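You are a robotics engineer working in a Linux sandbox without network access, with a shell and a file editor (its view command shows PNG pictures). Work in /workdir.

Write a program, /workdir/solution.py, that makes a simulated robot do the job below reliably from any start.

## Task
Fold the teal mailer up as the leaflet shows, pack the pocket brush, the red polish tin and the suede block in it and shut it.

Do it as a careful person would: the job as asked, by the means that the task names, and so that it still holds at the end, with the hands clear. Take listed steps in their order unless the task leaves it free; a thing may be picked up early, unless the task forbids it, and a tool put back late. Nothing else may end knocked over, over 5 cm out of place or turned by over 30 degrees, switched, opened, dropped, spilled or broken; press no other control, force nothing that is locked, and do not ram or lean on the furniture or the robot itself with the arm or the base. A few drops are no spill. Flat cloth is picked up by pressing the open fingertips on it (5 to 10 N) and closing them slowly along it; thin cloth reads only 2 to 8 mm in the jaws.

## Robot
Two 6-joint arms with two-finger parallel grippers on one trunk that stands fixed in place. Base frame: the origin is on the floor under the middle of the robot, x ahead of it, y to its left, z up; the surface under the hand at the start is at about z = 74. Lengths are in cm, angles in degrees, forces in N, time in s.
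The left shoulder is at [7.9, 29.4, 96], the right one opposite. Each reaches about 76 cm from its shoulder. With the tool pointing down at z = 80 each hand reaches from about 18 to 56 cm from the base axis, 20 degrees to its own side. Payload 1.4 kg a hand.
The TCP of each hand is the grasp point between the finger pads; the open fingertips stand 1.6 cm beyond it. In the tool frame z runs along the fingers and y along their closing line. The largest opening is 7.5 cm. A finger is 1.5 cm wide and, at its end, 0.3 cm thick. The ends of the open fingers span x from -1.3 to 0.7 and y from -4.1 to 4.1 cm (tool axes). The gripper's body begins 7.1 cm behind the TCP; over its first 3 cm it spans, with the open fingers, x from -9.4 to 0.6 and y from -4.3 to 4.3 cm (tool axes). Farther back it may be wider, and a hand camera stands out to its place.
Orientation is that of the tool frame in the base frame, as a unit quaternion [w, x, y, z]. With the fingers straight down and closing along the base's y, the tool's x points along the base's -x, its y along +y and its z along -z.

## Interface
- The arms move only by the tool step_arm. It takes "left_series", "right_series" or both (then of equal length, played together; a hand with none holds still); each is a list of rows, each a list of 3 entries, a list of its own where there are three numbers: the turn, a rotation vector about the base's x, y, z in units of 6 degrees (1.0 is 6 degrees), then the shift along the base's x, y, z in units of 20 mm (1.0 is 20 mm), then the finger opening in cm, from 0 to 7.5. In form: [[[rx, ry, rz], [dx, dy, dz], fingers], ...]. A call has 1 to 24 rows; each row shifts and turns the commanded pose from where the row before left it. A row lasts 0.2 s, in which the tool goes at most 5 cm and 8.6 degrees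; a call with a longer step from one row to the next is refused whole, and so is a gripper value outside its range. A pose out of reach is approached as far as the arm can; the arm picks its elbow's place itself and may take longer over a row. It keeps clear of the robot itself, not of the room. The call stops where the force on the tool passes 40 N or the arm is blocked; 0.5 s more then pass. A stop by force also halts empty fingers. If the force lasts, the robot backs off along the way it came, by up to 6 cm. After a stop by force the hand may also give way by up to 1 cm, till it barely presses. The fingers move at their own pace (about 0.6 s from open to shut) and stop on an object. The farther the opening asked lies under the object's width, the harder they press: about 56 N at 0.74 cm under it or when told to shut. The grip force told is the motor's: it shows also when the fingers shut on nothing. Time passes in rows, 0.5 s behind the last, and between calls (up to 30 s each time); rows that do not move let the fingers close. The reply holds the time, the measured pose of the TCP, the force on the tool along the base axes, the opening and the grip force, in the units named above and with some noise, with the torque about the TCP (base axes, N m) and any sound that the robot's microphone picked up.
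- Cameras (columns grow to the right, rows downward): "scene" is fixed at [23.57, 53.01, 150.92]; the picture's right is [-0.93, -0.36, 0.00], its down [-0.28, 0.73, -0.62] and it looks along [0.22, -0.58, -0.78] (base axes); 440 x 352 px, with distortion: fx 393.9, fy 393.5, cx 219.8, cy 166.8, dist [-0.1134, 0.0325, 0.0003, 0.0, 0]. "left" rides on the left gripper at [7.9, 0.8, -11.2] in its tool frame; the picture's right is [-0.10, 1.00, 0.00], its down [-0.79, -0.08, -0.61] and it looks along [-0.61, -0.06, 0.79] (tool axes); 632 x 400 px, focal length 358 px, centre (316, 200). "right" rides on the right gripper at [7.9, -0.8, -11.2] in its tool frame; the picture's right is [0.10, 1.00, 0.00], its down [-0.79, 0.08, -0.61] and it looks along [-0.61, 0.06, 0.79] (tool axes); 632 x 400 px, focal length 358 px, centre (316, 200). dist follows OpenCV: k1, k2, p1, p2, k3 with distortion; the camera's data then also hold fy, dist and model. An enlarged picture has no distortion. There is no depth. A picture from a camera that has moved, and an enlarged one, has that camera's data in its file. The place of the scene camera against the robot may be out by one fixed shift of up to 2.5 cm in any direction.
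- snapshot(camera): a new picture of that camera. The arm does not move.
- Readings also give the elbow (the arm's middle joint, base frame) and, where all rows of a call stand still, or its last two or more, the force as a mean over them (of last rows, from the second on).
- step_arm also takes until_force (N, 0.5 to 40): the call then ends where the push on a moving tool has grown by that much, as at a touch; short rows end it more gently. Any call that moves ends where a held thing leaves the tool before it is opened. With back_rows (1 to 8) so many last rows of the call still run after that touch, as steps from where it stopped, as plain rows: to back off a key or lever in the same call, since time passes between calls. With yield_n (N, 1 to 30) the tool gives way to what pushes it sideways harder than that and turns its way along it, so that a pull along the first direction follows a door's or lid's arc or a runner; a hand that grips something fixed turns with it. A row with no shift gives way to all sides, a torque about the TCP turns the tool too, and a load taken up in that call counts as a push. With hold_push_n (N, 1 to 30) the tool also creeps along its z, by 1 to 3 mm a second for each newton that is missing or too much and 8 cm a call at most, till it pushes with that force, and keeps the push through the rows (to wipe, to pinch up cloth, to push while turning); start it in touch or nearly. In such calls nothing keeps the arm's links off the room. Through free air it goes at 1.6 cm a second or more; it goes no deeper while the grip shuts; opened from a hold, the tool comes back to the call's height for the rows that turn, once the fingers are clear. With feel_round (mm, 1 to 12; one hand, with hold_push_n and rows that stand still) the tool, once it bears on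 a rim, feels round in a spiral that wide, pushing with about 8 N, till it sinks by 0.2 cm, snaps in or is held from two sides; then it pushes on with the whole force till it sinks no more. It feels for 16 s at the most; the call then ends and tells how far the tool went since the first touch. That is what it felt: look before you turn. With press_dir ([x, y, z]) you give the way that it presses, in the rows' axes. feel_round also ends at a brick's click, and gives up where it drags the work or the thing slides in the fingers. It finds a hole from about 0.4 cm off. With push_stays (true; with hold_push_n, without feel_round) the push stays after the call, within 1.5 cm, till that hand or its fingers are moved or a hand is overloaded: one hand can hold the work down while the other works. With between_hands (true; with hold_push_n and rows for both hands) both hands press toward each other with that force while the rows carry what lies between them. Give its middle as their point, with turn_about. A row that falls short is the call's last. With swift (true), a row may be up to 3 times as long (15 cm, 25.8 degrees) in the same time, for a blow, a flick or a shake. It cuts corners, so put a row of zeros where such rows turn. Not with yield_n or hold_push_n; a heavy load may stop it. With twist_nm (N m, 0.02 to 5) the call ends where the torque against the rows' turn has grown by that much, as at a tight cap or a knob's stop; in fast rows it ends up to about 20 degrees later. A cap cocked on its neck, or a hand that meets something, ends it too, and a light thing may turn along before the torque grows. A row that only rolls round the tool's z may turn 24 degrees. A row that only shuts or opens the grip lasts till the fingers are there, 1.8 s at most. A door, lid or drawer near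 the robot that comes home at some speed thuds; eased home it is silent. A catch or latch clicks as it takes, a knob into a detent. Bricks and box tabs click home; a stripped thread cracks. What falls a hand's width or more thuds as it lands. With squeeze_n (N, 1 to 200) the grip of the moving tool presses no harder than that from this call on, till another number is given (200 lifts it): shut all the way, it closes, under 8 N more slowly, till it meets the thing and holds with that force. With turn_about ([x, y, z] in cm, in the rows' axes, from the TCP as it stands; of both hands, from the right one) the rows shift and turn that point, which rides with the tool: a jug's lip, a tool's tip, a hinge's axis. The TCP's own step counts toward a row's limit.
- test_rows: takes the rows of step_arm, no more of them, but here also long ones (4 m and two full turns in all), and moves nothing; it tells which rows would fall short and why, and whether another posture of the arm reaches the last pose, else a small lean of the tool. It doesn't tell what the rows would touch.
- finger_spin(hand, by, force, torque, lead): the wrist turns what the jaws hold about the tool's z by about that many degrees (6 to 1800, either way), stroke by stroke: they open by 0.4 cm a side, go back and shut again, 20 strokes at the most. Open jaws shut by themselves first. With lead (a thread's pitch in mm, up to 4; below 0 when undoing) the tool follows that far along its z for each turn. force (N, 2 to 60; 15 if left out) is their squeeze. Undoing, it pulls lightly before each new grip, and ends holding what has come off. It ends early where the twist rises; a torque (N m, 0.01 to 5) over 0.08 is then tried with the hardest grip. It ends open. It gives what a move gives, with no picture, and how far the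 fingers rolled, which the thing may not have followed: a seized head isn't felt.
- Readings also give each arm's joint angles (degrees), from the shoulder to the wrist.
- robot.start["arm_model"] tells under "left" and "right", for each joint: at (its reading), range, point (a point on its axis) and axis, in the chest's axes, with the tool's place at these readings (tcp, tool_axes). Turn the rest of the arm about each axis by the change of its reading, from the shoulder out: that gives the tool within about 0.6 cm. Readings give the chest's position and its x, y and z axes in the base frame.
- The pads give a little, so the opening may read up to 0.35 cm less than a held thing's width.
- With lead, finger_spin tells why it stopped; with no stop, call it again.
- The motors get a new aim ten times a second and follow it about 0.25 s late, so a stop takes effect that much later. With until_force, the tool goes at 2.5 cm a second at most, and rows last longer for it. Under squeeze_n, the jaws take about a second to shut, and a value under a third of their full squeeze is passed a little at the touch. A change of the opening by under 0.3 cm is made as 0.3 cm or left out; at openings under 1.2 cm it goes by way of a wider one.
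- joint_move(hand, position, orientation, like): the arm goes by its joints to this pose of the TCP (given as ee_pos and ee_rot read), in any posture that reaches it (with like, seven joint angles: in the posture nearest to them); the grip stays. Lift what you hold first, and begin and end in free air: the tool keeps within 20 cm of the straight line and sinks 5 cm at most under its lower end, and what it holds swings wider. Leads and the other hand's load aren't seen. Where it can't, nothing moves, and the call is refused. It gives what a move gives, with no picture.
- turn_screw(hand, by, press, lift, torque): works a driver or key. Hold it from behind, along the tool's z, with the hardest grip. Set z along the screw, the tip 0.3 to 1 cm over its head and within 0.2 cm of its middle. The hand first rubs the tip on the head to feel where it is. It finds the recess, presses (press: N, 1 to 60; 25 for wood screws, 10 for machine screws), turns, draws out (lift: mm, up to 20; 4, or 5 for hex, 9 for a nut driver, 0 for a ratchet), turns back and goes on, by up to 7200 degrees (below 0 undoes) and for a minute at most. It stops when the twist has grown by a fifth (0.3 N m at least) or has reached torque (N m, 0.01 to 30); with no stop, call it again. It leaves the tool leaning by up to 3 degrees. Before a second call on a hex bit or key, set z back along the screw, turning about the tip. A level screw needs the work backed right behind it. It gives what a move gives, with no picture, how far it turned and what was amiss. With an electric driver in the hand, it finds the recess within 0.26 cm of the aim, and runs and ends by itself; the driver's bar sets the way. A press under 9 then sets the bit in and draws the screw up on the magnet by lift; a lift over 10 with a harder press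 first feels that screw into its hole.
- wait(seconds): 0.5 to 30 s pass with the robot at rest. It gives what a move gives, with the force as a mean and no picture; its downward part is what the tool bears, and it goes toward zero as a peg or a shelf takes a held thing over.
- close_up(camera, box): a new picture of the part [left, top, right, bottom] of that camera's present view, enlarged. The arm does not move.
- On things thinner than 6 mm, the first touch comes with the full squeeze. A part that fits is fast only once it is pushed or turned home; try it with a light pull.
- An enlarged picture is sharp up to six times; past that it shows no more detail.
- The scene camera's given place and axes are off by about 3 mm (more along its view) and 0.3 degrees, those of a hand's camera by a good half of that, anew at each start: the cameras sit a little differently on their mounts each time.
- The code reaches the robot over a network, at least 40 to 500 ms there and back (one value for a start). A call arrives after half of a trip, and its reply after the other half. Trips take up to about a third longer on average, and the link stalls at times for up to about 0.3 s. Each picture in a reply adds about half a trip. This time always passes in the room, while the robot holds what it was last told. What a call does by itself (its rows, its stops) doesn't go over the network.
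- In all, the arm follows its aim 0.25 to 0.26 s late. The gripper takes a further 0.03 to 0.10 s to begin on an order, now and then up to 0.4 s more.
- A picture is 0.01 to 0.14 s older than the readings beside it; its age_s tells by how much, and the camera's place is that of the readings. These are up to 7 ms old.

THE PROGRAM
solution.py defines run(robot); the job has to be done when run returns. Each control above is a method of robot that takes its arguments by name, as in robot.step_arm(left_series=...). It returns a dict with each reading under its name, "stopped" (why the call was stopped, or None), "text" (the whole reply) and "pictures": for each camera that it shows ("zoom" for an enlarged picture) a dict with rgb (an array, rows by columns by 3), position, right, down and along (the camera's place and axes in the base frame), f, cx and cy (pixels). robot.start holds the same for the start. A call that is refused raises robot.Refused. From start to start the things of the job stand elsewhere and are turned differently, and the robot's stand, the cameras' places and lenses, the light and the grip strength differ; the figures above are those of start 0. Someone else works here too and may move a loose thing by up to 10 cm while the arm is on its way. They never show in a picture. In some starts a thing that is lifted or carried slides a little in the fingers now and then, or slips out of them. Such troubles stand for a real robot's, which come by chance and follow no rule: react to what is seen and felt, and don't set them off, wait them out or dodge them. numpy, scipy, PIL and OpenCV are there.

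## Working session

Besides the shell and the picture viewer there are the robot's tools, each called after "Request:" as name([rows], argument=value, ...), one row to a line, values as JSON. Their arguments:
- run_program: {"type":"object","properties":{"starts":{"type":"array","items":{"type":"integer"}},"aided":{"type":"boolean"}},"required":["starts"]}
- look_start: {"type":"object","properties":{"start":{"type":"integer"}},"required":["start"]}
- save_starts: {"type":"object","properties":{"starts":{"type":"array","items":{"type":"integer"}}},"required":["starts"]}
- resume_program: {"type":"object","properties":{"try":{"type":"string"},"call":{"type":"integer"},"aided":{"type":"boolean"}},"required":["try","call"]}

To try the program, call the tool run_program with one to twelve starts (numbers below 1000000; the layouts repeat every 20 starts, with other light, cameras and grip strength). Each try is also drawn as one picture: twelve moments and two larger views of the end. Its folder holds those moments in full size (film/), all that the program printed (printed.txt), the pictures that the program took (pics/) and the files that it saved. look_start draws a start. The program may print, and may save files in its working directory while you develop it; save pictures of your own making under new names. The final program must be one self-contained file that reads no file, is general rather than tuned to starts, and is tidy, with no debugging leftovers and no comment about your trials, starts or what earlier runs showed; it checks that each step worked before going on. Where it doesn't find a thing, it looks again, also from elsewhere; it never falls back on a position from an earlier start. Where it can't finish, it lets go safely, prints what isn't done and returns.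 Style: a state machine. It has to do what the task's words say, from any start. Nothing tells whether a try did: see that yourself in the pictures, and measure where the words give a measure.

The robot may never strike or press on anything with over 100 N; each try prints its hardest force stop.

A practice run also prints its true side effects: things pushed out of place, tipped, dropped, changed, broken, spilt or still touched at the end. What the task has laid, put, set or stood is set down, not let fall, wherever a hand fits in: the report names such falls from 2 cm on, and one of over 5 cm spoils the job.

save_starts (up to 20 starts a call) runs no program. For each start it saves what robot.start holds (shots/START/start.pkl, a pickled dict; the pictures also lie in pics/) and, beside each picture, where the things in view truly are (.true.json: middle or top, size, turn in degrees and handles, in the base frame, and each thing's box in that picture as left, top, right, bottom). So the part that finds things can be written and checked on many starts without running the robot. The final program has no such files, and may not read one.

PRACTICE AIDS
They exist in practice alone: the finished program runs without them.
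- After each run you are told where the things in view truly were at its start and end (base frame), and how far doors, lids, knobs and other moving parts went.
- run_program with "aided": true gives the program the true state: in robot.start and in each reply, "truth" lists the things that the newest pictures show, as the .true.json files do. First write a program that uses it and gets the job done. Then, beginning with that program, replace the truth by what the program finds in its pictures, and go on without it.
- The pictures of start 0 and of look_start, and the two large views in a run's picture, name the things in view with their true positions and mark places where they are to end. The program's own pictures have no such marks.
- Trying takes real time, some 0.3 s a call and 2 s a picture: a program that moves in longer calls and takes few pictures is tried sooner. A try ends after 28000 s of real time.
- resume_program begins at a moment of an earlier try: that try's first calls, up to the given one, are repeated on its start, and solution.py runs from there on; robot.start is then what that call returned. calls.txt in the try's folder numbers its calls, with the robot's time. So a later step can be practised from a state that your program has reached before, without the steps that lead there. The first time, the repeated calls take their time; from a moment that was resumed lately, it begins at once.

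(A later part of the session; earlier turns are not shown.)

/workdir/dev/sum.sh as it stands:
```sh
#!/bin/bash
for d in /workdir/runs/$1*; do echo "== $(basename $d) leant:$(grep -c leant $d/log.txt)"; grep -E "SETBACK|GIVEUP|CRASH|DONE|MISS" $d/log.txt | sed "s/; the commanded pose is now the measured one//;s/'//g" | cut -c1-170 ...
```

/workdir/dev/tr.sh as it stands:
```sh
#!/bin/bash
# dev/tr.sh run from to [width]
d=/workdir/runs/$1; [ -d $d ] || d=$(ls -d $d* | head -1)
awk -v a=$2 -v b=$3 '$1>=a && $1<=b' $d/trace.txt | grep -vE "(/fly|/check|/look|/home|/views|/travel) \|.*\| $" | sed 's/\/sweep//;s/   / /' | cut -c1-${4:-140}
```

```bash
cd /workdir; dev/sum.sh 089
```

```text
== 089_start20 leant:0
85 SETBACK stopped in row 24 (left hand): the arm was blocked (hand on something outside) [advance, turn_blank, shove_blank, play, halt]
558 DONE t=1311 {X: 44, Y: 1, H: -5, LO: 90, LT: 92, LI: 88, LFE: 89, LBE: 89, LW: 91, RO: 90, RT: 91, RI: 88, RFE: 89, RW: 96}
== 089_start21 leant:0
51 SETBACK stopped in row 24 (right hand): the arm was blocked (hand on something outside) [advance, turn_blank, shove_blank, play, halt]
470 DONE t=899 {X: 45, Y: 1, H: -4, LO: 90, LT: 89, LI: 90, LFE: 89, LBE: 89, LW: 89, RO: 90, RT: 92, RI: 87, RFE: 89, RW: 97}
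== 089_start24 leant:0
370 SETBACK the suede block has been moved [advance, pack_things, put_aside, pick_up]
542 DONE t=1010 {X: 44, Y: 0, H: -4, LO: 90, LT: 95, LI: 84, LFE: 89, LW: 90, RO: 90, RT: 94, RI: 85, RFE: 89, RBE: 89, RW: 98}
== 089_start25 leant:0
65 SETBACK stopped in row 24 (right hand): the arm was blocked (hand on something outside) [advance, turn_blank, shove_blank, play, halt]
544 DONE t=1245 {X: 43, Y: 0, H: 2, LO: 90, LT: 93, LI: 86, LFE: 89, LBE: 89, LW: 90, RO: 90, RT: 95, RI: 84, RBE: 89, RW: 95}
== 089_start29 leant:0
506 DONE t=989 {X: 43, Y: -1, H: -3, LO: 90, LT: 95, LI: 84, LFE: 89, LW: 90, RO: 90, RT: 91, RI: 88, RFE: 89, RBE: 89, RW: 97}
== 089_start33 leant:0
567 DONE t=1134 {X: 43, Y: 0, H: -1, LO: 90, LT: 93, LI: 86, LFE: 89, LW: 89, RO: 90, RT: 96, RI: 84, RFE: 89, RBE: 89, RW: 98}
== 089_start34 leant:0
567 DONE t=1187 {X: 43, Y: 1, H: 0, LO: 90, LT: 88, LI: 91, LFE: 89, LBE: 89, LW: 91, RO: 90, RT: 95, RI: 84, RFE: 89, RW: 97}
== 089_start35 leant:0
22 SETBACK row 4 (row 4: the arm would meet the robots body; short by 0.5 cm and 2.0 degrees) [advance, find_mailer, survey, calibrate_on_blank, trial_pictures, travel, p
52 SETBACK row 4 (row 4: the arm would meet the robots body; short by 0.7 cm and 3.0 degrees) [advance, find_mailer, survey, calibrate_on_blank, trial_pictures, travel, p
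79 SETBACK row 4 (row 4: the arm would meet the robots body; short by 0.5 cm and 2.0 degrees) [advance, find_mailer, survey, calibrate_on_blank, trial_pictures, travel, p
83 GIVEUP could not find the flat mailer
== 089_start36 leant:0
79 SETBACK stopped in row 24 (right hand): the arm was blocked (hand on something outside) [advance, turn_blank, shove_blank, play, halt]
527 DONE t=1022 {X: 44, Y: -1, H: 0, LO: 90, LT: 93, LI: 86, LFE: 89, LW: 91, RO: 90, RT: 91, RI: 88, RFE: 89, RBE: 89, RW: 98}
== 089_start37 leant:0
391 GIVEUP could not lock the right wall
== 089_start38 leant:0
352 GIVEUP could not lock the left wall
== 089_start39 leant:0
99 SETBACK the fingers missed the red polish tin [advance, clear_way, put_aside, pick_up]
109 SETBACK row 2 (row 2: the arm would meet the robots body; short by 1.9 cm and 0.0 degrees) [advance, clear_way, locate, view, views, travel, play, halt]
122 SETBACK row 5 (row 5: the arm would meet the robots body; short by 0.4 cm and 0.0 degrees) [advance, clear_way, locate, view, views, travel, play, halt]
135 SETBACK row 5 (row 5: the arm would meet the robots body; short by 0.6 cm and 1.0 degrees) [advance, clear_way, locate, view, views, travel, play, halt]
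148 SETBACK row 5 (row 5: the arm would meet the robots body; short by 0.5 cm and 0.0 degrees) [advance, clear_way, locate, view, views, travel, play, halt]
413 SETBACK row 10 (row 10: the arm would meet the robots body; short by 2.8 cm and 6.0 degrees) [advance, pack_things, locate, view, views, travel, play, halt]
429 SETBACK row 10 (row 10: the arm would meet the robots body; short by 2.8 cm and 6.0 degrees) [advance, pack_things, locate, view, views, travel, play, halt]
```

```bash
cd /workdir; for s in 37 38; do n=$(grep -m1 "STATE lock_side_walls" runs/089_start$s/log.txt | cut -d' ' -f1); echo "== $s"; dev/tr.sh 089_start$s $((n-3)) $((n+30)) 135; done
```

```text
== 37
291 push_ear:6 |r e[-0.4 -0.1 -0.3] F[-1 1 -2] g0.0 | RFE=167
292 push_ear:8 |r e[0 -0.1 -0.1] F[0 -1 3] g0.0 | RFE=87
294  saw fold_ears:9/check [43.5 -0.1 360.5] d[0.5 0.5 -0.5] RFE=83(87) m56/0.95 0.3s
294 STATE fold_ears t=624 
294 STATE lock_side_walls t=624 
296 right_back_wall:4 |r e[0 -0.2 -0.3] F[-1 -1 1] g0.0 | M[43.1 -0.5 0.1 1 0 ] B=81
297 roll_wall:12/fly |r e[-0.2 -0.2 0 ] F[-1 0 -0] g0.0 | L=-1
298 roll_wall:13 |r e[0 -0.2 0.1] F[0 3 -2] g0.0 | 
299 roll_wall:14 |l e[0.4 0.1 -0.1] F[0 0 1] g0.1 | M[43 -0.3 0.6 0 4 ] F=86 LO=2
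300 roll_wall:15 |r e[-0.1 -0.3 -0.2] F[0 2 -0] g0.0 | M[43 -0.1 0.6 1 4 ] RO=4 RT=2 RI=2
301 roll_wall:16 |l e[0.2 0.3 0.1] F[0 -1 -16] g0.1 | M[43 0 0.1 1 0 ] F=90 RO=7 RT=4 RI=4
302 tilt_front:1 |l e[0.1 0.3 0 ] F[0 -1 -13] g0.1 | F=78
303 roll_wall:19 |r e[0 0.5 0.7] F[0 2 0] g0.0 | RO=21 RT=11 RI=10
304 roll_wall:30 |r e[0 0.2 0.2] F[0 2 -1] g0.0 | RO=38 RT=6 RI=5
305 roll_wall:30 |r e[-0.1 0.2 0 ] F[0 1 -1] g0.0 | RO=68
306 roll_wall:30 |r e[-0.2 0 -0.2] F[0 2 -1] g0.0 | RO=87 RFE=88
307 tilt_front:1 |l e[0.2 0.4 0.1] F[0 -1 -13] g0.1 | F=90 RT=4
308 roll_wall:39 |r e[-0.1 -0.2 0.1] F[0 1 -1] g7.5 | RO=74
309 roll_wall:42 |r e[-0.7 -0.7 -0.8] F[0 0 -2] g7.5 | RO=90 RT=76 RI=82
310 roll_wall:46 |r e[-0.4 0.1 -0.3] F[0 0 -0] g6.0 | RO=88 RT=73 RI=78
311 lock_wall:6 |r e[0 0.4 -0.1] F[-1 -1 2] g1.9 | RI=94
312 lock_wall:10 |r e[0 0 -0.1] F[-1 0 2] g0.6 | RT=71 RI=109
313 lock_wall:13 |r e[-0.2 0.1 -0.3] F[-1 -1 -10] g0.6 | 
314 lock_wall:14 |r e[-0.1 0 -0.2] F[-1 -1 -6] g0.6 | 
315 lock_wall:15 |r e[0.1 -0.1 -0.1] F[-1 -1 3] g2.5 | RO=51 RT=41 RI=63 RBE=88
316 lock_wall:19 |r e[0 -0.1 -0.2] F[0 0 -2] g0.0 | RO=49 RT=46 RI=71
317 lock_wall:20 |r e[0.1 -0.2 -0.1] F[-2 0 4] g0.0 | RT=41 RI=63
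321  saw lock_side_walls:20/check [43.7 0.2 360.7] d[0.7 0.3 -0.3] RO=50 RT=31 RI=73(63) m82/0.84 2.9s
321 STATE fold_ears t=691 
321 STATE lock_side_walls t=691 
323 right_back_wall:4 |r e[0.1 -0.1 -0.4] F[-1 -1 2] g0.0 | 
== 38
251 push_ear:6 |l e[-0.3 0 -0.2] F[0 -1 -2] g0.0 | LFE=165
252 push_ear:8 |l e[0.1 0 -0.1] F[-1 2 4] g0.0 | LFE=84
254  saw fold_ears:9/check [43.4 -0.2 -0.9] d[0.6 -0.3 0.1] F=84(90) LFE=86(84) m62/1.00 0.3s
254 STATE fold_ears t=484 
254 STATE lock_side_walls t=484 
256 right_back_wall:4 |l e[0.1 0.1 -0.3] F[0 1 1] g0.0 | B=80
258 roll_wall:13 |l e[0 0.1 0.1] F[1 -2 -1] g0.0 | 
259 roll_wall:14 |r e[0.5 0 0.2] F[0 1 -1] g0.1 | M[42.9 0 0.8 -1 5 ] F=84 RO=2
260 roll_wall:15 |l e[0.1 0.3 -0.3] F[0 -2 -0] g0.0 | M[43 -0.3 0.7 -2 5 ] LO=4 LT=2 LI=2
261 roll_wall:16 |r e[0.2 -0.2 0 ] F[0 1 -16] g0.1 | M[43 -0.4 0.1 -2 0 ] F=90 LO=8 LT=4 LI=4
262 tilt_front:1 |r e[0.1 -0.2 0 ] F[0 0 -12] g0.1 | F=77
263 roll_wall:19 |l e[0 -0.6 0.7] F[1 -3 -0] g0.0 | LO=23 LT=11 LI=10
264 roll_wall:30 |l e[0 -0.4 0.3] F[0 -1 -0] g0.0 | LO=42 LT=6 LI=4
265 roll_wall:30 |l e[0 -0.2 -0.1] F[0 -1 -1] g0.0 | LO=70
266 roll_wall:30 |l e[0 0 -0.1] F[0 -2 -2] g0.0 | LO=89 LFE=89
267 tilt_front:1 |r e[0.3 -0.3 0.1] F[0 0 -12] g0.1 | F=90
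268 roll_wall:39 |l e[0.1 0.1 -0.1] F[0 0 -1] g7.4 | LO=76
269 roll_wall:42 |l e[-0.5 0.8 -0.7] F[1 0 -4] g7.4 | LO=90 LT=67 LI=89
270 roll_wall:46 |l e[-0.2 0.1 -0.4] F[0 0 1] g5.8 | LO=88 LT=62
271 lock_wall:6 |l e[0.1 -0.2 0 ] F[0 0 1] g1.4 | LI=108
272 lock_wall:10 |l e[0.1 0.1 -0.1] F[0 0 1] g0.6 | LO=90 LT=65 LI=115
273 lock_wall:13 |l e[-0.1 0.2 -0.3] F[-1 0 -10] g0.6 | 
274 lock_wall:14 |l e[0 0.2 -0.2] F[-1 0 -6] g0.6 | 
275 lock_wall:15 |l e[0.3 0 0 ] F[-1 0 2] g2.5 | LO=51 LT=36 LI=66 LFE=87
276 lock_wall:19 |l e[0.1 0 -0.1] F[2 -1 -4] g0.0 | LO=49 LT=40 LI=77
277 lock_wall:20 |l e[0.2 0 -0.2] F[-2 1 4] g0.0 | LO=51 LT=36 LI=66
278 lock_side_walls:20/check |l e[0.1 0 -0.1] F[-2 1 5] g7.4 | B=82 L=-0
281  saw lock_side_walls:20/check [43.7 -0.3 -1.5] d[0.7 0 0.5] LO=54 LT=13 LI=87 m94/0.90 1.0s
281 STATE fold_ears t=545 
281 STATE lock_side_walls t=545 
283 right_back_wall:4 |l e[0.1 0.1 -0.3] F[0 1 1] g0.0 | B=80
```

```bash
cd /workdir && ls && ls dev dev/src && wc -l dev/src/*
```

```text
dev
pics
runs
shots
solution.py
start0
view
dev:
b.sh
blank.py
cal1.py
cal2.py
cal3.py
cal4.py
calfit.pkl
collect.py
d.sh
dry.py
ed.py
fake.py
k.py
kin.py
kin0.py
lib.py
lid2d.py
lidtest.py
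load.py
model.py
mont.py
mount.py
off.py
old
overlay.py
reach.py
search.py
shape.py
show.py
sk2.py
sk3.py
sk4.py
skills.py
src
sum.sh
tips.py
top.py
tr.sh
v.sh
x.sh

dev/src:
a_base.py
b_mailer.py
c_room.py
d_sight.py
e_find.py
f_bench.py
g_prepare.py
h_fold.py
i_pack.py
j_close.py
k_job.py
z_dev.py
   308 dev/src/a_base.py
   140 dev/src/b_mailer.py
    49 dev/src/c_room.py
   263 dev/src/d_sight.py
   220 dev/src/e_find.py
   259 dev/src/f_bench.py
   164 dev/src/g_prepare.py
   392 dev/src/h_fold.py
   337 dev/src/i_pack.py
   119 dev/src/j_close.py
   316 dev/src/k_job.py
   128 dev/src/z_dev.py
  2695 total
```

```bash
cd /workdir && cat dev/src/a_base.py dev/src/b_mailer.py
```

```text
"""Folds the teal mailer, packs brush, tin and block in it and shuts it.

Lengths are in cm and angles in degrees. A pose is (place, rotation matrix); a hand's place is the
point between its fingertips. The mailer's frame stands in the middle of its floor, with x toward
the lid and z up.
"""
import itertools
from collections import Counter, namedtuple
from contextlib import suppress

import cv2
import numpy as np
from scipy.ndimage import distance_transform_edt, map_coordinates
from scipy.optimize import least_squares, minimize
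from scipy.spatial import cKDTree
from scipy.spatial.distance import cdist
from scipy.spatial.transform import Rotation

TABLE = 74.0
LEFT, RIGHT = 1, -1
SIDE_NAME = {LEFT: 'left', RIGHT: 'right'}
X, Y, Z = np.eye(3)


class Setback(Exception):
    """A step did not work."""


class Halted(Setback):
    """The robot stopped short of what it was told."""


# ---------------------------------------------------------------- geometry

def sin(angle):
    return np.sin(np.radians(angle))


def cos(angle):
    return np.cos(np.radians(angle))


def bearing(vector):
    return np.degrees(np.arctan2(vector[1], vector[0]))


def wrapped(angle):
    return (angle + 180) % 360 - 180


def vec(*coordinates):
    return np.array(coordinates, float)


def level(angle):
    """The level direction with this bearing."""
    return vec(cos(angle), sin(angle), 0)


def unit(vector):
    return np.asarray(vector, float) / np.linalg.norm(vector)


def turn(vector):
    """Rotation matrix of a rotation vector."""
    return cv2.Rodrigues(np.radians(np.asarray(vector, float)))[0]


def turn_between(start, end):
    """Rotation vector that takes one orientation to another."""
    return Rotation.from_matrix(end @ start.T).as_rotvec(degrees=True)


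def pointing(fingers, camera):
    """Orientation of a hand whose fingers point one way and whose camera stands out the other."""
    z = unit(fingers)
    x = unit(camera - z * (z @ camera))
    return np.column_stack([x, np.cross(z, x), z])


def slanted(toward, angle, camera):
    """Orientation of a hand that points down with its wrist leaning one way by the angle."""
    return pointing(-toward * sin(angle) - Z * cos(angle), camera)


def leaning(along_x, along_y, camera):
    """Orientation of a hand that points down with its wrist leaning toward x and y by these angles."""
    return pointing(-np.array([sin(along_x) / cos(along_x), sin(along_y) / cos(along_y), 1]), camera)


# ---------------------------------------------------------------- arms

FINGERTIP = np.array([0, 0, 1.6])
WRIST_TO_TCP = np.array([4.4, 0, 16.64])
FLANGE = np.array([[0, 0, 1], [0, 1, 0], [-1, 0, 0]], float)
JOINT_LOW = np.array([-148, -88, 2, -88, 2, -118.0])
JOINT_HIGH = np.array([173, 118, 175, 88, 178, 118.0])
JOINT_PLAY = np.array([0.27, 0.85, 0.47, 0.35, 0.42, 0.41])
JOINT_STIFFNESS = np.radians([80, 80, 80, 12, 11, 10]) * 100  # N cm a degree
OPEN = 7.5
NO_PUSH = np.zeros(3)
FULL_SQUEEZE = 200

# A stop on a hand's way; what is left out stays as it was. The push is the force to exert there.
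Stop = namedtuple('Stop', 'place R opening push', defaults=[None] * 4)
PAUSE = Stop()


def shoulder(side):
    return np.array([6.0, 30.0 * side, 96.0])


def arm_chain(side, q):
    """Elbow, forearm's end, wrist, TCP and tool orientation at these joint angles."""
    R = turn(-side * q[0] * Z)
    place = shoulder(side) + R @ [2, 0, 0]
    R = R @ turn(q[1] * Y)
    elbow = place + R @ [0, 0, 26.4]
    R = R @ turn((q[2] - 90) * Y)
    forearm = elbow + R @ [24.5, 0, 6]
    R = R @ turn(q[3] * Y)
    wrist = forearm + R @ [7.4, 0, 0]
    R = R @ turn(side * (q[4] - 90) * Z) @ turn(-side * q[5] * X) @ FLANGE
    return elbow, forearm, wrist, wrist + R @ WRIST_TO_TCP, R


def arm_joints(side, tcp, R):
    """Joint angles that give this pose of the TCP, or None where it is out of reach."""
    wrist = tcp - R @ WRIST_TO_TCP - shoulder(side)
    swing = bearing(wrist)
    M = turn(-swing * Z) @ R @ FLANGE.T
    yaw = np.degrees(np.arcsin(np.clip(M[1, 0], -1, 1)))
    pitch = (bearing([M[0, 0], -M[2, 0]]) + 90) % 360 - 90
    roll = bearing(((turn(pitch * Y) @ turn(yaw * Z)).T @ M)[1:, 1])
    out, up = np.hypot(*wrist[:2]) - 2 - 7.4 * cos(pitch), wrist[2] + 7.4 * sin(pitch)
    upper, lower = 26.4, np.hypot(24.5, 6)
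    stretch = (out ** 2 + up ** 2 - upper ** 2 - lower ** 2) / (2 * upper * lower)
    if abs(stretch) > 1:
        return None
    bend = np.degrees(np.arccos(stretch))
    lift = bearing([up, out]) - bearing([upper + lower * cos(bend), lower * sin(bend)])
    elbow = bend + bearing([24.5, 6])
    return np.array([-side * swing, lift, elbow, pitch - lift - elbow + 90, 90 + side * yaw, -side * roll])


class Hand:
    """One arm: what it reads, what it was told, and by how much its readings are off."""

    def __init__(self, side, reply):
        self.side, self.name = side, SIDE_NAME[side]
        self.errors = np.zeros(15)  # joint zeros, shoulder's shift and turn, camera's turn
        self.finger = 0.0  # where on the closing line pushes act
        self.adrift = False  # whether a stop has left it unsure what the arm was last told
        self.read(reply)
        self.rest()
        self.opening = min(self.gap, OPEN)

    def read(self, reply):
        rotation = Rotation.from_quat(np.roll(reply[f'{self.name}_ee_rot'], -1)).as_matrix()
        self.reading = np.array(reply[f'{self.name}_ee_pos'], float), rotation
        self.posture = [float(angle) for angle in reply[f'{self.name}_joint angles']]
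        self.q = arm_joints(self.side, *self.reading)
        if self.q is None:
            self.q = np.delete(self.posture, 2)
        self.gap = float(reply[f'{self.name}_finger_gap'])
        self.force = np.array(reply[f'{self.name}_contact_force'], float)

    def rest(self):
        """Takes the arm's present place as its aim."""
        self.aim, self.told, self.play, self.push = self.q.copy(), self.reading, np.zeros(6), NO_PUSH

    def pose_at(self, q, errors=None):
        errors = self.errors if errors is None else errors
        *_, tcp, R = arm_chain(self.side, q + errors[:6])
        lean, root = turn(errors[9:12]), shoulder(self.side)
        return root + errors[6:9] + lean @ (tcp + R @ FINGERTIP - root), lean @ R

    def joints_for(self, place, R, margin=1.0):
        """Readings at which the fingertips truly have this pose, or None."""
        back, root = turn(-self.errors[9:12]), shoulder(self.side)
        q = arm_joints(self.side, root + back @ (place - R @ FINGERTIP - root - self.errors[6:9]), back @ R)
        if q is None:
            return None
        q -= self.errors[:6]
        return q if np.all(q > JOINT_LOW + margin) and np.all(q < JOINT_HIGH - margin) else None

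    def joints_near(self, place, R, q):
        """Like joints_for, but at a joint's end the hand may lean a little otherwise; q lies close by."""
        def miss(angles):
            reached, reached_R = self.pose_at(angles)
            return np.append(100 * (reached - place), turn_between(R, reached_R))

        exact = self.joints_for(place, R)
        if exact is not None:
            return exact
        low, high = np.maximum(JOINT_LOW + 1, [-180, -180, 18, -180, -180, -180]), JOINT_HIGH - 1
        near = least_squares(miss, np.clip(q, low, high), bounds=(low, high), xtol=1e-4)
        if np.linalg.norm(near.fun) > 12:
            raise Setback(f'the {self.name} hand does not reach {np.round(place)}')
        return near.x

    @property
    def pose(self):
        return self.pose_at(self.q)

    @property
    def goal(self):
        return self.pose_at(self.aim)

    def levers(self, q, finger=0.0):
        """How far a fingertip moves for a radian of each joint; finger is its place on the closing line."""
        def tip(angles):
            place, R = self.pose_at(angles)
            return place + finger * R[:, 1]
        return np.array([tip(q + 0.01 * step) - tip(q) for step in np.eye(6)]) / np.radians(0.01)

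    @property
    def felt(self):
        """The force that the fingertip exerts, from how far the joints lag behind what they were told."""
        told = arm_joints(self.side, *self.told)
        lag = (self.aim if told is None else told) - self.q
        levers = self.levers(self.q, self.finger) / (JOINT_STIFFNESS * JOINT_PLAY)[:, None]
        return np.linalg.lstsq(levers, lag / JOINT_PLAY, rcond=None)[0]

    def order(self, q, push):
        """The pose to ask for so that the arm gets to q, led by as much as its joints stick and give."""
        give = self.levers(q, self.finger) @ push / JOINT_STIFFNESS if push.any() else 0
        return arm_chain(self.side, np.clip(q + self.play + give, JOINT_LOW + 0.5, JOINT_HIGH - 0.5))[3:]

    def row(self, q, opening, push):
        """The row of step_arm for these joint angles; what is too long for one row is left for the next."""
        self.play = np.clip(self.play + 8 * (q - self.aim), -JOINT_PLAY, JOINT_PLAY)
        tcp, R = self.order(q, push)
        shift, twist = tcp - self.told[0], turn_between(self.told[1], R)
        share = 1 / max(1, np.linalg.norm(shift) / 4.9, np.linalg.norm(twist) / 8.4)
        self.told = self.told[0] + shift * share, turn(twist * share) @ self.told[1]
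        self.aim, self.opening, self.push = q, opening, push
        return [list(twist * share / 6), list(shift * share / 2), float(opening)]

    def line(self, stops, pace, swivel=6.0):
        """(joints, opening, push) for each row of a straight way through the stops."""
        q, (place, R), opening, push, way = self.aim, self.goal, self.opening, self.push, []
        for stop in stops:
            end, end_R, opening, end_push = (old if new is None else new
                                             for old, new in zip((place, R, opening, push), stop))
            twist = turn_between(R, end_R)
            count = max(np.linalg.norm(end - place) / pace, np.linalg.norm(twist) / swivel)
            count = max(1, int(np.ceil(max(count, np.linalg.norm(end_push - push) / 3) - 0.05)))
            for share in np.arange(1, count + 1) / count:
                q = self.joints_near(place + (end - place) * share, turn(twist * share) @ R, q)
                way.append((q, opening, push + (end_push - push) * share))
            place, R, push = end, end_R, end_push
        return way

    def swing(self, ends, opening):
        """Like line, but straight in the joints from one set of angles to the next: for free air."""
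        way = []
        for start, end in zip([self.aim] + ends, ends):
            poses = [self.pose_at(q) for q in np.linspace(start, end, 9)]
            count = 8 * max(max(np.linalg.norm(b[0] - a[0]) / 3.2, np.linalg.norm(turn_between(a[1], b[1])) / 6.4)
                            for a, b in zip(poses, poses[1:]))
            way += [(q, opening, NO_PUSH) for q in np.linspace(start, end, 2 + int(count))[1:]]
        return way

    def compliance(self, direction):
        """By how much the fingertip gives way to a newton along the direction."""
        levers = self.levers(self.q, self.finger) @ direction
        return levers @ np.radians(levers / JOINT_STIFFNESS)


class Body:
    """Both arms."""

    def __init__(self, robot):
        self.robot = robot
        self.hands = {side: Hand(side, robot.start) for side in (LEFT, RIGHT)}
        self.clicks = 0

    def play(self, ways, **options):
        """Plays the ways of one or both hands together."""
        length = max(map(len, ways.values()))
        for first in range(0, length, 24):
            series = {f'{hand.name}_series': [hand.row(*way[min(i, len(way) - 1)])
                                              for i in range(first, min(first + 24, length))]
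                      for hand, way in ways.items()}
            try:
                reply = self.robot.step_arm(**series, **options)
            except self.robot.Refused as refusal:
                self.halt(refusal)
            self.clicks += 'click' in str(reply.get('heard'))
            for hand in self.hands.values():
                hand.read(reply)
            stopped = reply['stopped'] or next((reply[key] for key in reply if 'out of reach' in key), None)
            if stopped:
                self.halt(stopped)

    def halt(self, reason):
        for hand in self.hands.values():
            hand.rest()
            hand.adrift = True
        raise Halted(str(reason))

    def anchor(self, hand):
        """Tells the arm outright, in free air, the pose that the rows should have added up to."""
        with suppress(self.robot.Refused):
            hand.read(self.robot.joint_move(hand=hand.name, position=hand.told[0].tolist(), like=hand.posture,
                                            orientation=np.roll(Rotation.from_matrix(hand.told[1]).as_quat(), 1).tolist()))
            hand.adrift = False

# ---------------------------------------------------------------- the mailer's shape

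CARD = 0.16


def mirrored(points):
    return points + [(x, -y) for x, y in points[::-1]]


def part(side, name):
    return f'{SIDE_NAME[side]} {name}'


def build_panels():
    """name -> (parent, point on the crease, direction from the crease outward, outline) on the flat blank."""
    notch = [(-10.01 + 1.05 * cos(angle), 1.05 * sin(angle)) for angle in (15, 45, 70, 90)]
    corner = [(22.0 + 2.1 * sin(angle), 4.72 + 2.1 * cos(angle)) for angle in (0, 22, 45, 68, 90)]
    ear = [(5.1, 7.84), (5.1, 11.85), (5.5, 12.22), (8.3, 12.22), (9.75, 9.75), (9.85, 7.84)]
    wing = [(10.25, 7.25), (10.3, 7.8), (10.55, 8.5), (11.37, 9.6), (12.68, 10.69), (14.15, 11.62),
            (17.45, 11.62), (18.95, 7.25)]
    panels = {
        'floor': (None, None, None, mirrored([(-4.85, 8.08), (4.85, 8.08)])),
        'front': ('floor', -4.85 * X, -X, mirrored(notch + [(-10.01, 7.84), (-4.85, 7.84)])),
        'back': ('floor', 4.85 * X, X, mirrored([(4.85, 7.84), (10.04, 7.84)])),
        'lid': ('back', 10.04 * X, X, mirrored([(10.04, 7.25), (19.43, 7.25)])),
        'tuck': ('lid', 19.43 * X, X, mirrored([(19.43, 6.82)] + corner)),
    }
    for side in (LEFT, RIGHT):
        for name, parent, y, outline in (
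                ('outer', 'floor', 8.08, [(-4.9, 8.08), (-4.9, 13.28), (4.9, 13.28), (4.9, 8.08)]),
                ('top', part(side, 'outer'), 13.28, [(-4.62, 13.28), (-4.6, 13.77), (4.6, 13.77), (4.62, 13.28)]),
                ('inner', part(side, 'top'), 13.77, [(-4.6, 13.77), (-4.32, 18.76), (4.32, 18.76), (4.6, 13.77)]),
                ('front ear', 'front', 7.84, [(-x, y) for x, y in ear]),
                ('back ear', 'back', 7.84, ear),
                ('wing', 'lid', 7.25, wing)):
            panels[part(side, name)] = parent, side * y * Y, side * Y, [(x, side * y) for x, y in outline]
    return panels


PANELS = build_panels()
CREASES = list(PANELS)[1:]


def panel_frames(folds):
    """name -> (R, shift) that carry a point of the flat blank to its folded place in the mailer's frame."""
    frames = {'floor': (np.eye(3), CARD / 2 * Z)}
    for name in CREASES:
        parent, crease, outward, _ = PANELS[name]
        R, shift = frames[parent]
        own = turn(np.array([outward[1], -outward[0], 0]) * folds.get(name, 0.0))
        frames[name] = R @ own, shift + R @ (crease - own @ crease)
    return frames


def outline_samples(spacing):
    """Panel index, place and outward direction of points along every panel's outline."""
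    samples = []
    for index, (*_, outline) in enumerate(PANELS.values()):
        corners = np.array([(x, y, 0) for x, y in outline])
        following = np.roll(corners, -1, axis=0)
        normal = unit(np.cross(corners, following).sum(axis=0))
        for start, end in zip(corners, following):
            count = round(np.linalg.norm(end - start) / spacing)
            samples += [(index, start + (end - start) * (i + 0.5) / count, unit(np.cross(end - start, normal)))
                        for i in range(count)]
    return [np.array(column) for column in zip(*samples)]


def face_samples(spacing):
    """Panel index and place of points all over the panels."""
    samples = [(index, (x, y, 0)) for index, (*_, outline) in enumerate(PANELS.values())
               for x in np.arange(-10, 25, spacing) for y in np.arange(-20, 20, spacing)
               if cv2.pointPolygonTest(np.float32(outline), (x, y), False) > 0]
    return [np.concatenate(pair) for pair in zip(zip(*samples), outline_samples(spacing))]


def blank_map():
    """Index of the panel at each millimetre of the flat blank, which lies in the map's middle."""
    panels = np.full((600, 600), -1, np.int16)
    for index, (*_, outline) in enumerate(PANELS.values()):
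        cv2.fillPoly(panels, [np.int32(np.round(np.array(outline)[:, ::-1] * 10 + 300))], index)
    return panels


CARD_PANEL, CARD_PLACE = face_samples(1.25)
EDGE_SPACING = 0.5
EDGE_PANEL, EDGE_PLACE, EDGE_OUT = outline_samples(EDGE_SPACING)
CORNER_PANEL = np.array([index for index, (*_, outline) in enumerate(PANELS.values()) for _ in outline])
CORNER_PLACE = np.array([(x, y, 0) for *_, outline in PANELS.values() for x, y in outline])
BLANK_MAP = blank_map()


class Mailer:
    """Where the mailer lies (x, y, heading) and how far each of its creases is folded."""

    def __init__(self, values):
        self.values = values
        self.place = np.array([self['x'], self['y'], TABLE + self['z']])
        self.axes = turn([self['roll'], self['pitch'], 0]) @ turn(self['heading'] * Z)
        turns, shifts = (np.array(column) for column in zip(*panel_frames(values).values()))
        self.turns, self.shifts = self.axes @ turns, self.place + shifts @ self.axes.T

    def __getitem__(self, name):
        return self.values.get(name, 0.0)

    def but(self, changes):
        return Mailer({**self.values, **changes})

    def moved(self, steps):
        return self.but({name: self[name] + step for name, step in steps.items()})

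    def at(self, place):
        """A place in the mailer's frame, in the base frame."""
        return self.place + self.axes @ place

    def own(self, places):
        """Places in the base frame, in the mailer's frame."""
        return (places - self.place) @ self.axes

    def points(self, panel=CARD_PANEL, place=CARD_PLACE):
        """Where points of the flat blank now are."""
        return np.einsum('nij,nj->ni', self.turns[panel], place) + self.shifts[panel]

    def raised_points(self):
        points = self.points()
        return points[points[:, 2] > TABLE + 0.6]

    def first_hit(self, eye, points):
        """How far behind each point the ray from the eye through it first meets card."""
        origin = np.einsum('jki,jk->ji', self.turns, eye - self.shifts)[:, None]
        rays = (points - eye) @ self.turns
        share = -origin[..., 2] / (rays[..., 2] + 1e-9)
        cells = np.clip((origin + share[..., None] * rays) * 10 + 300.5, 0, 599).astype(int)
        hit = (BLANK_MAP[cells[..., 0], cells[..., 1]] == np.arange(len(PANELS))[:, None]) & (share > 0)
        return (np.where(hit, share, np.inf).min(axis=0) - 1) * np.linalg.norm(points - eye, axis=1)

    def outlines(self):
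        corners = self.points(CORNER_PANEL, CORNER_PLACE)
        return [corners[CORNER_PANEL == index] for index in range(len(PANELS))]
```

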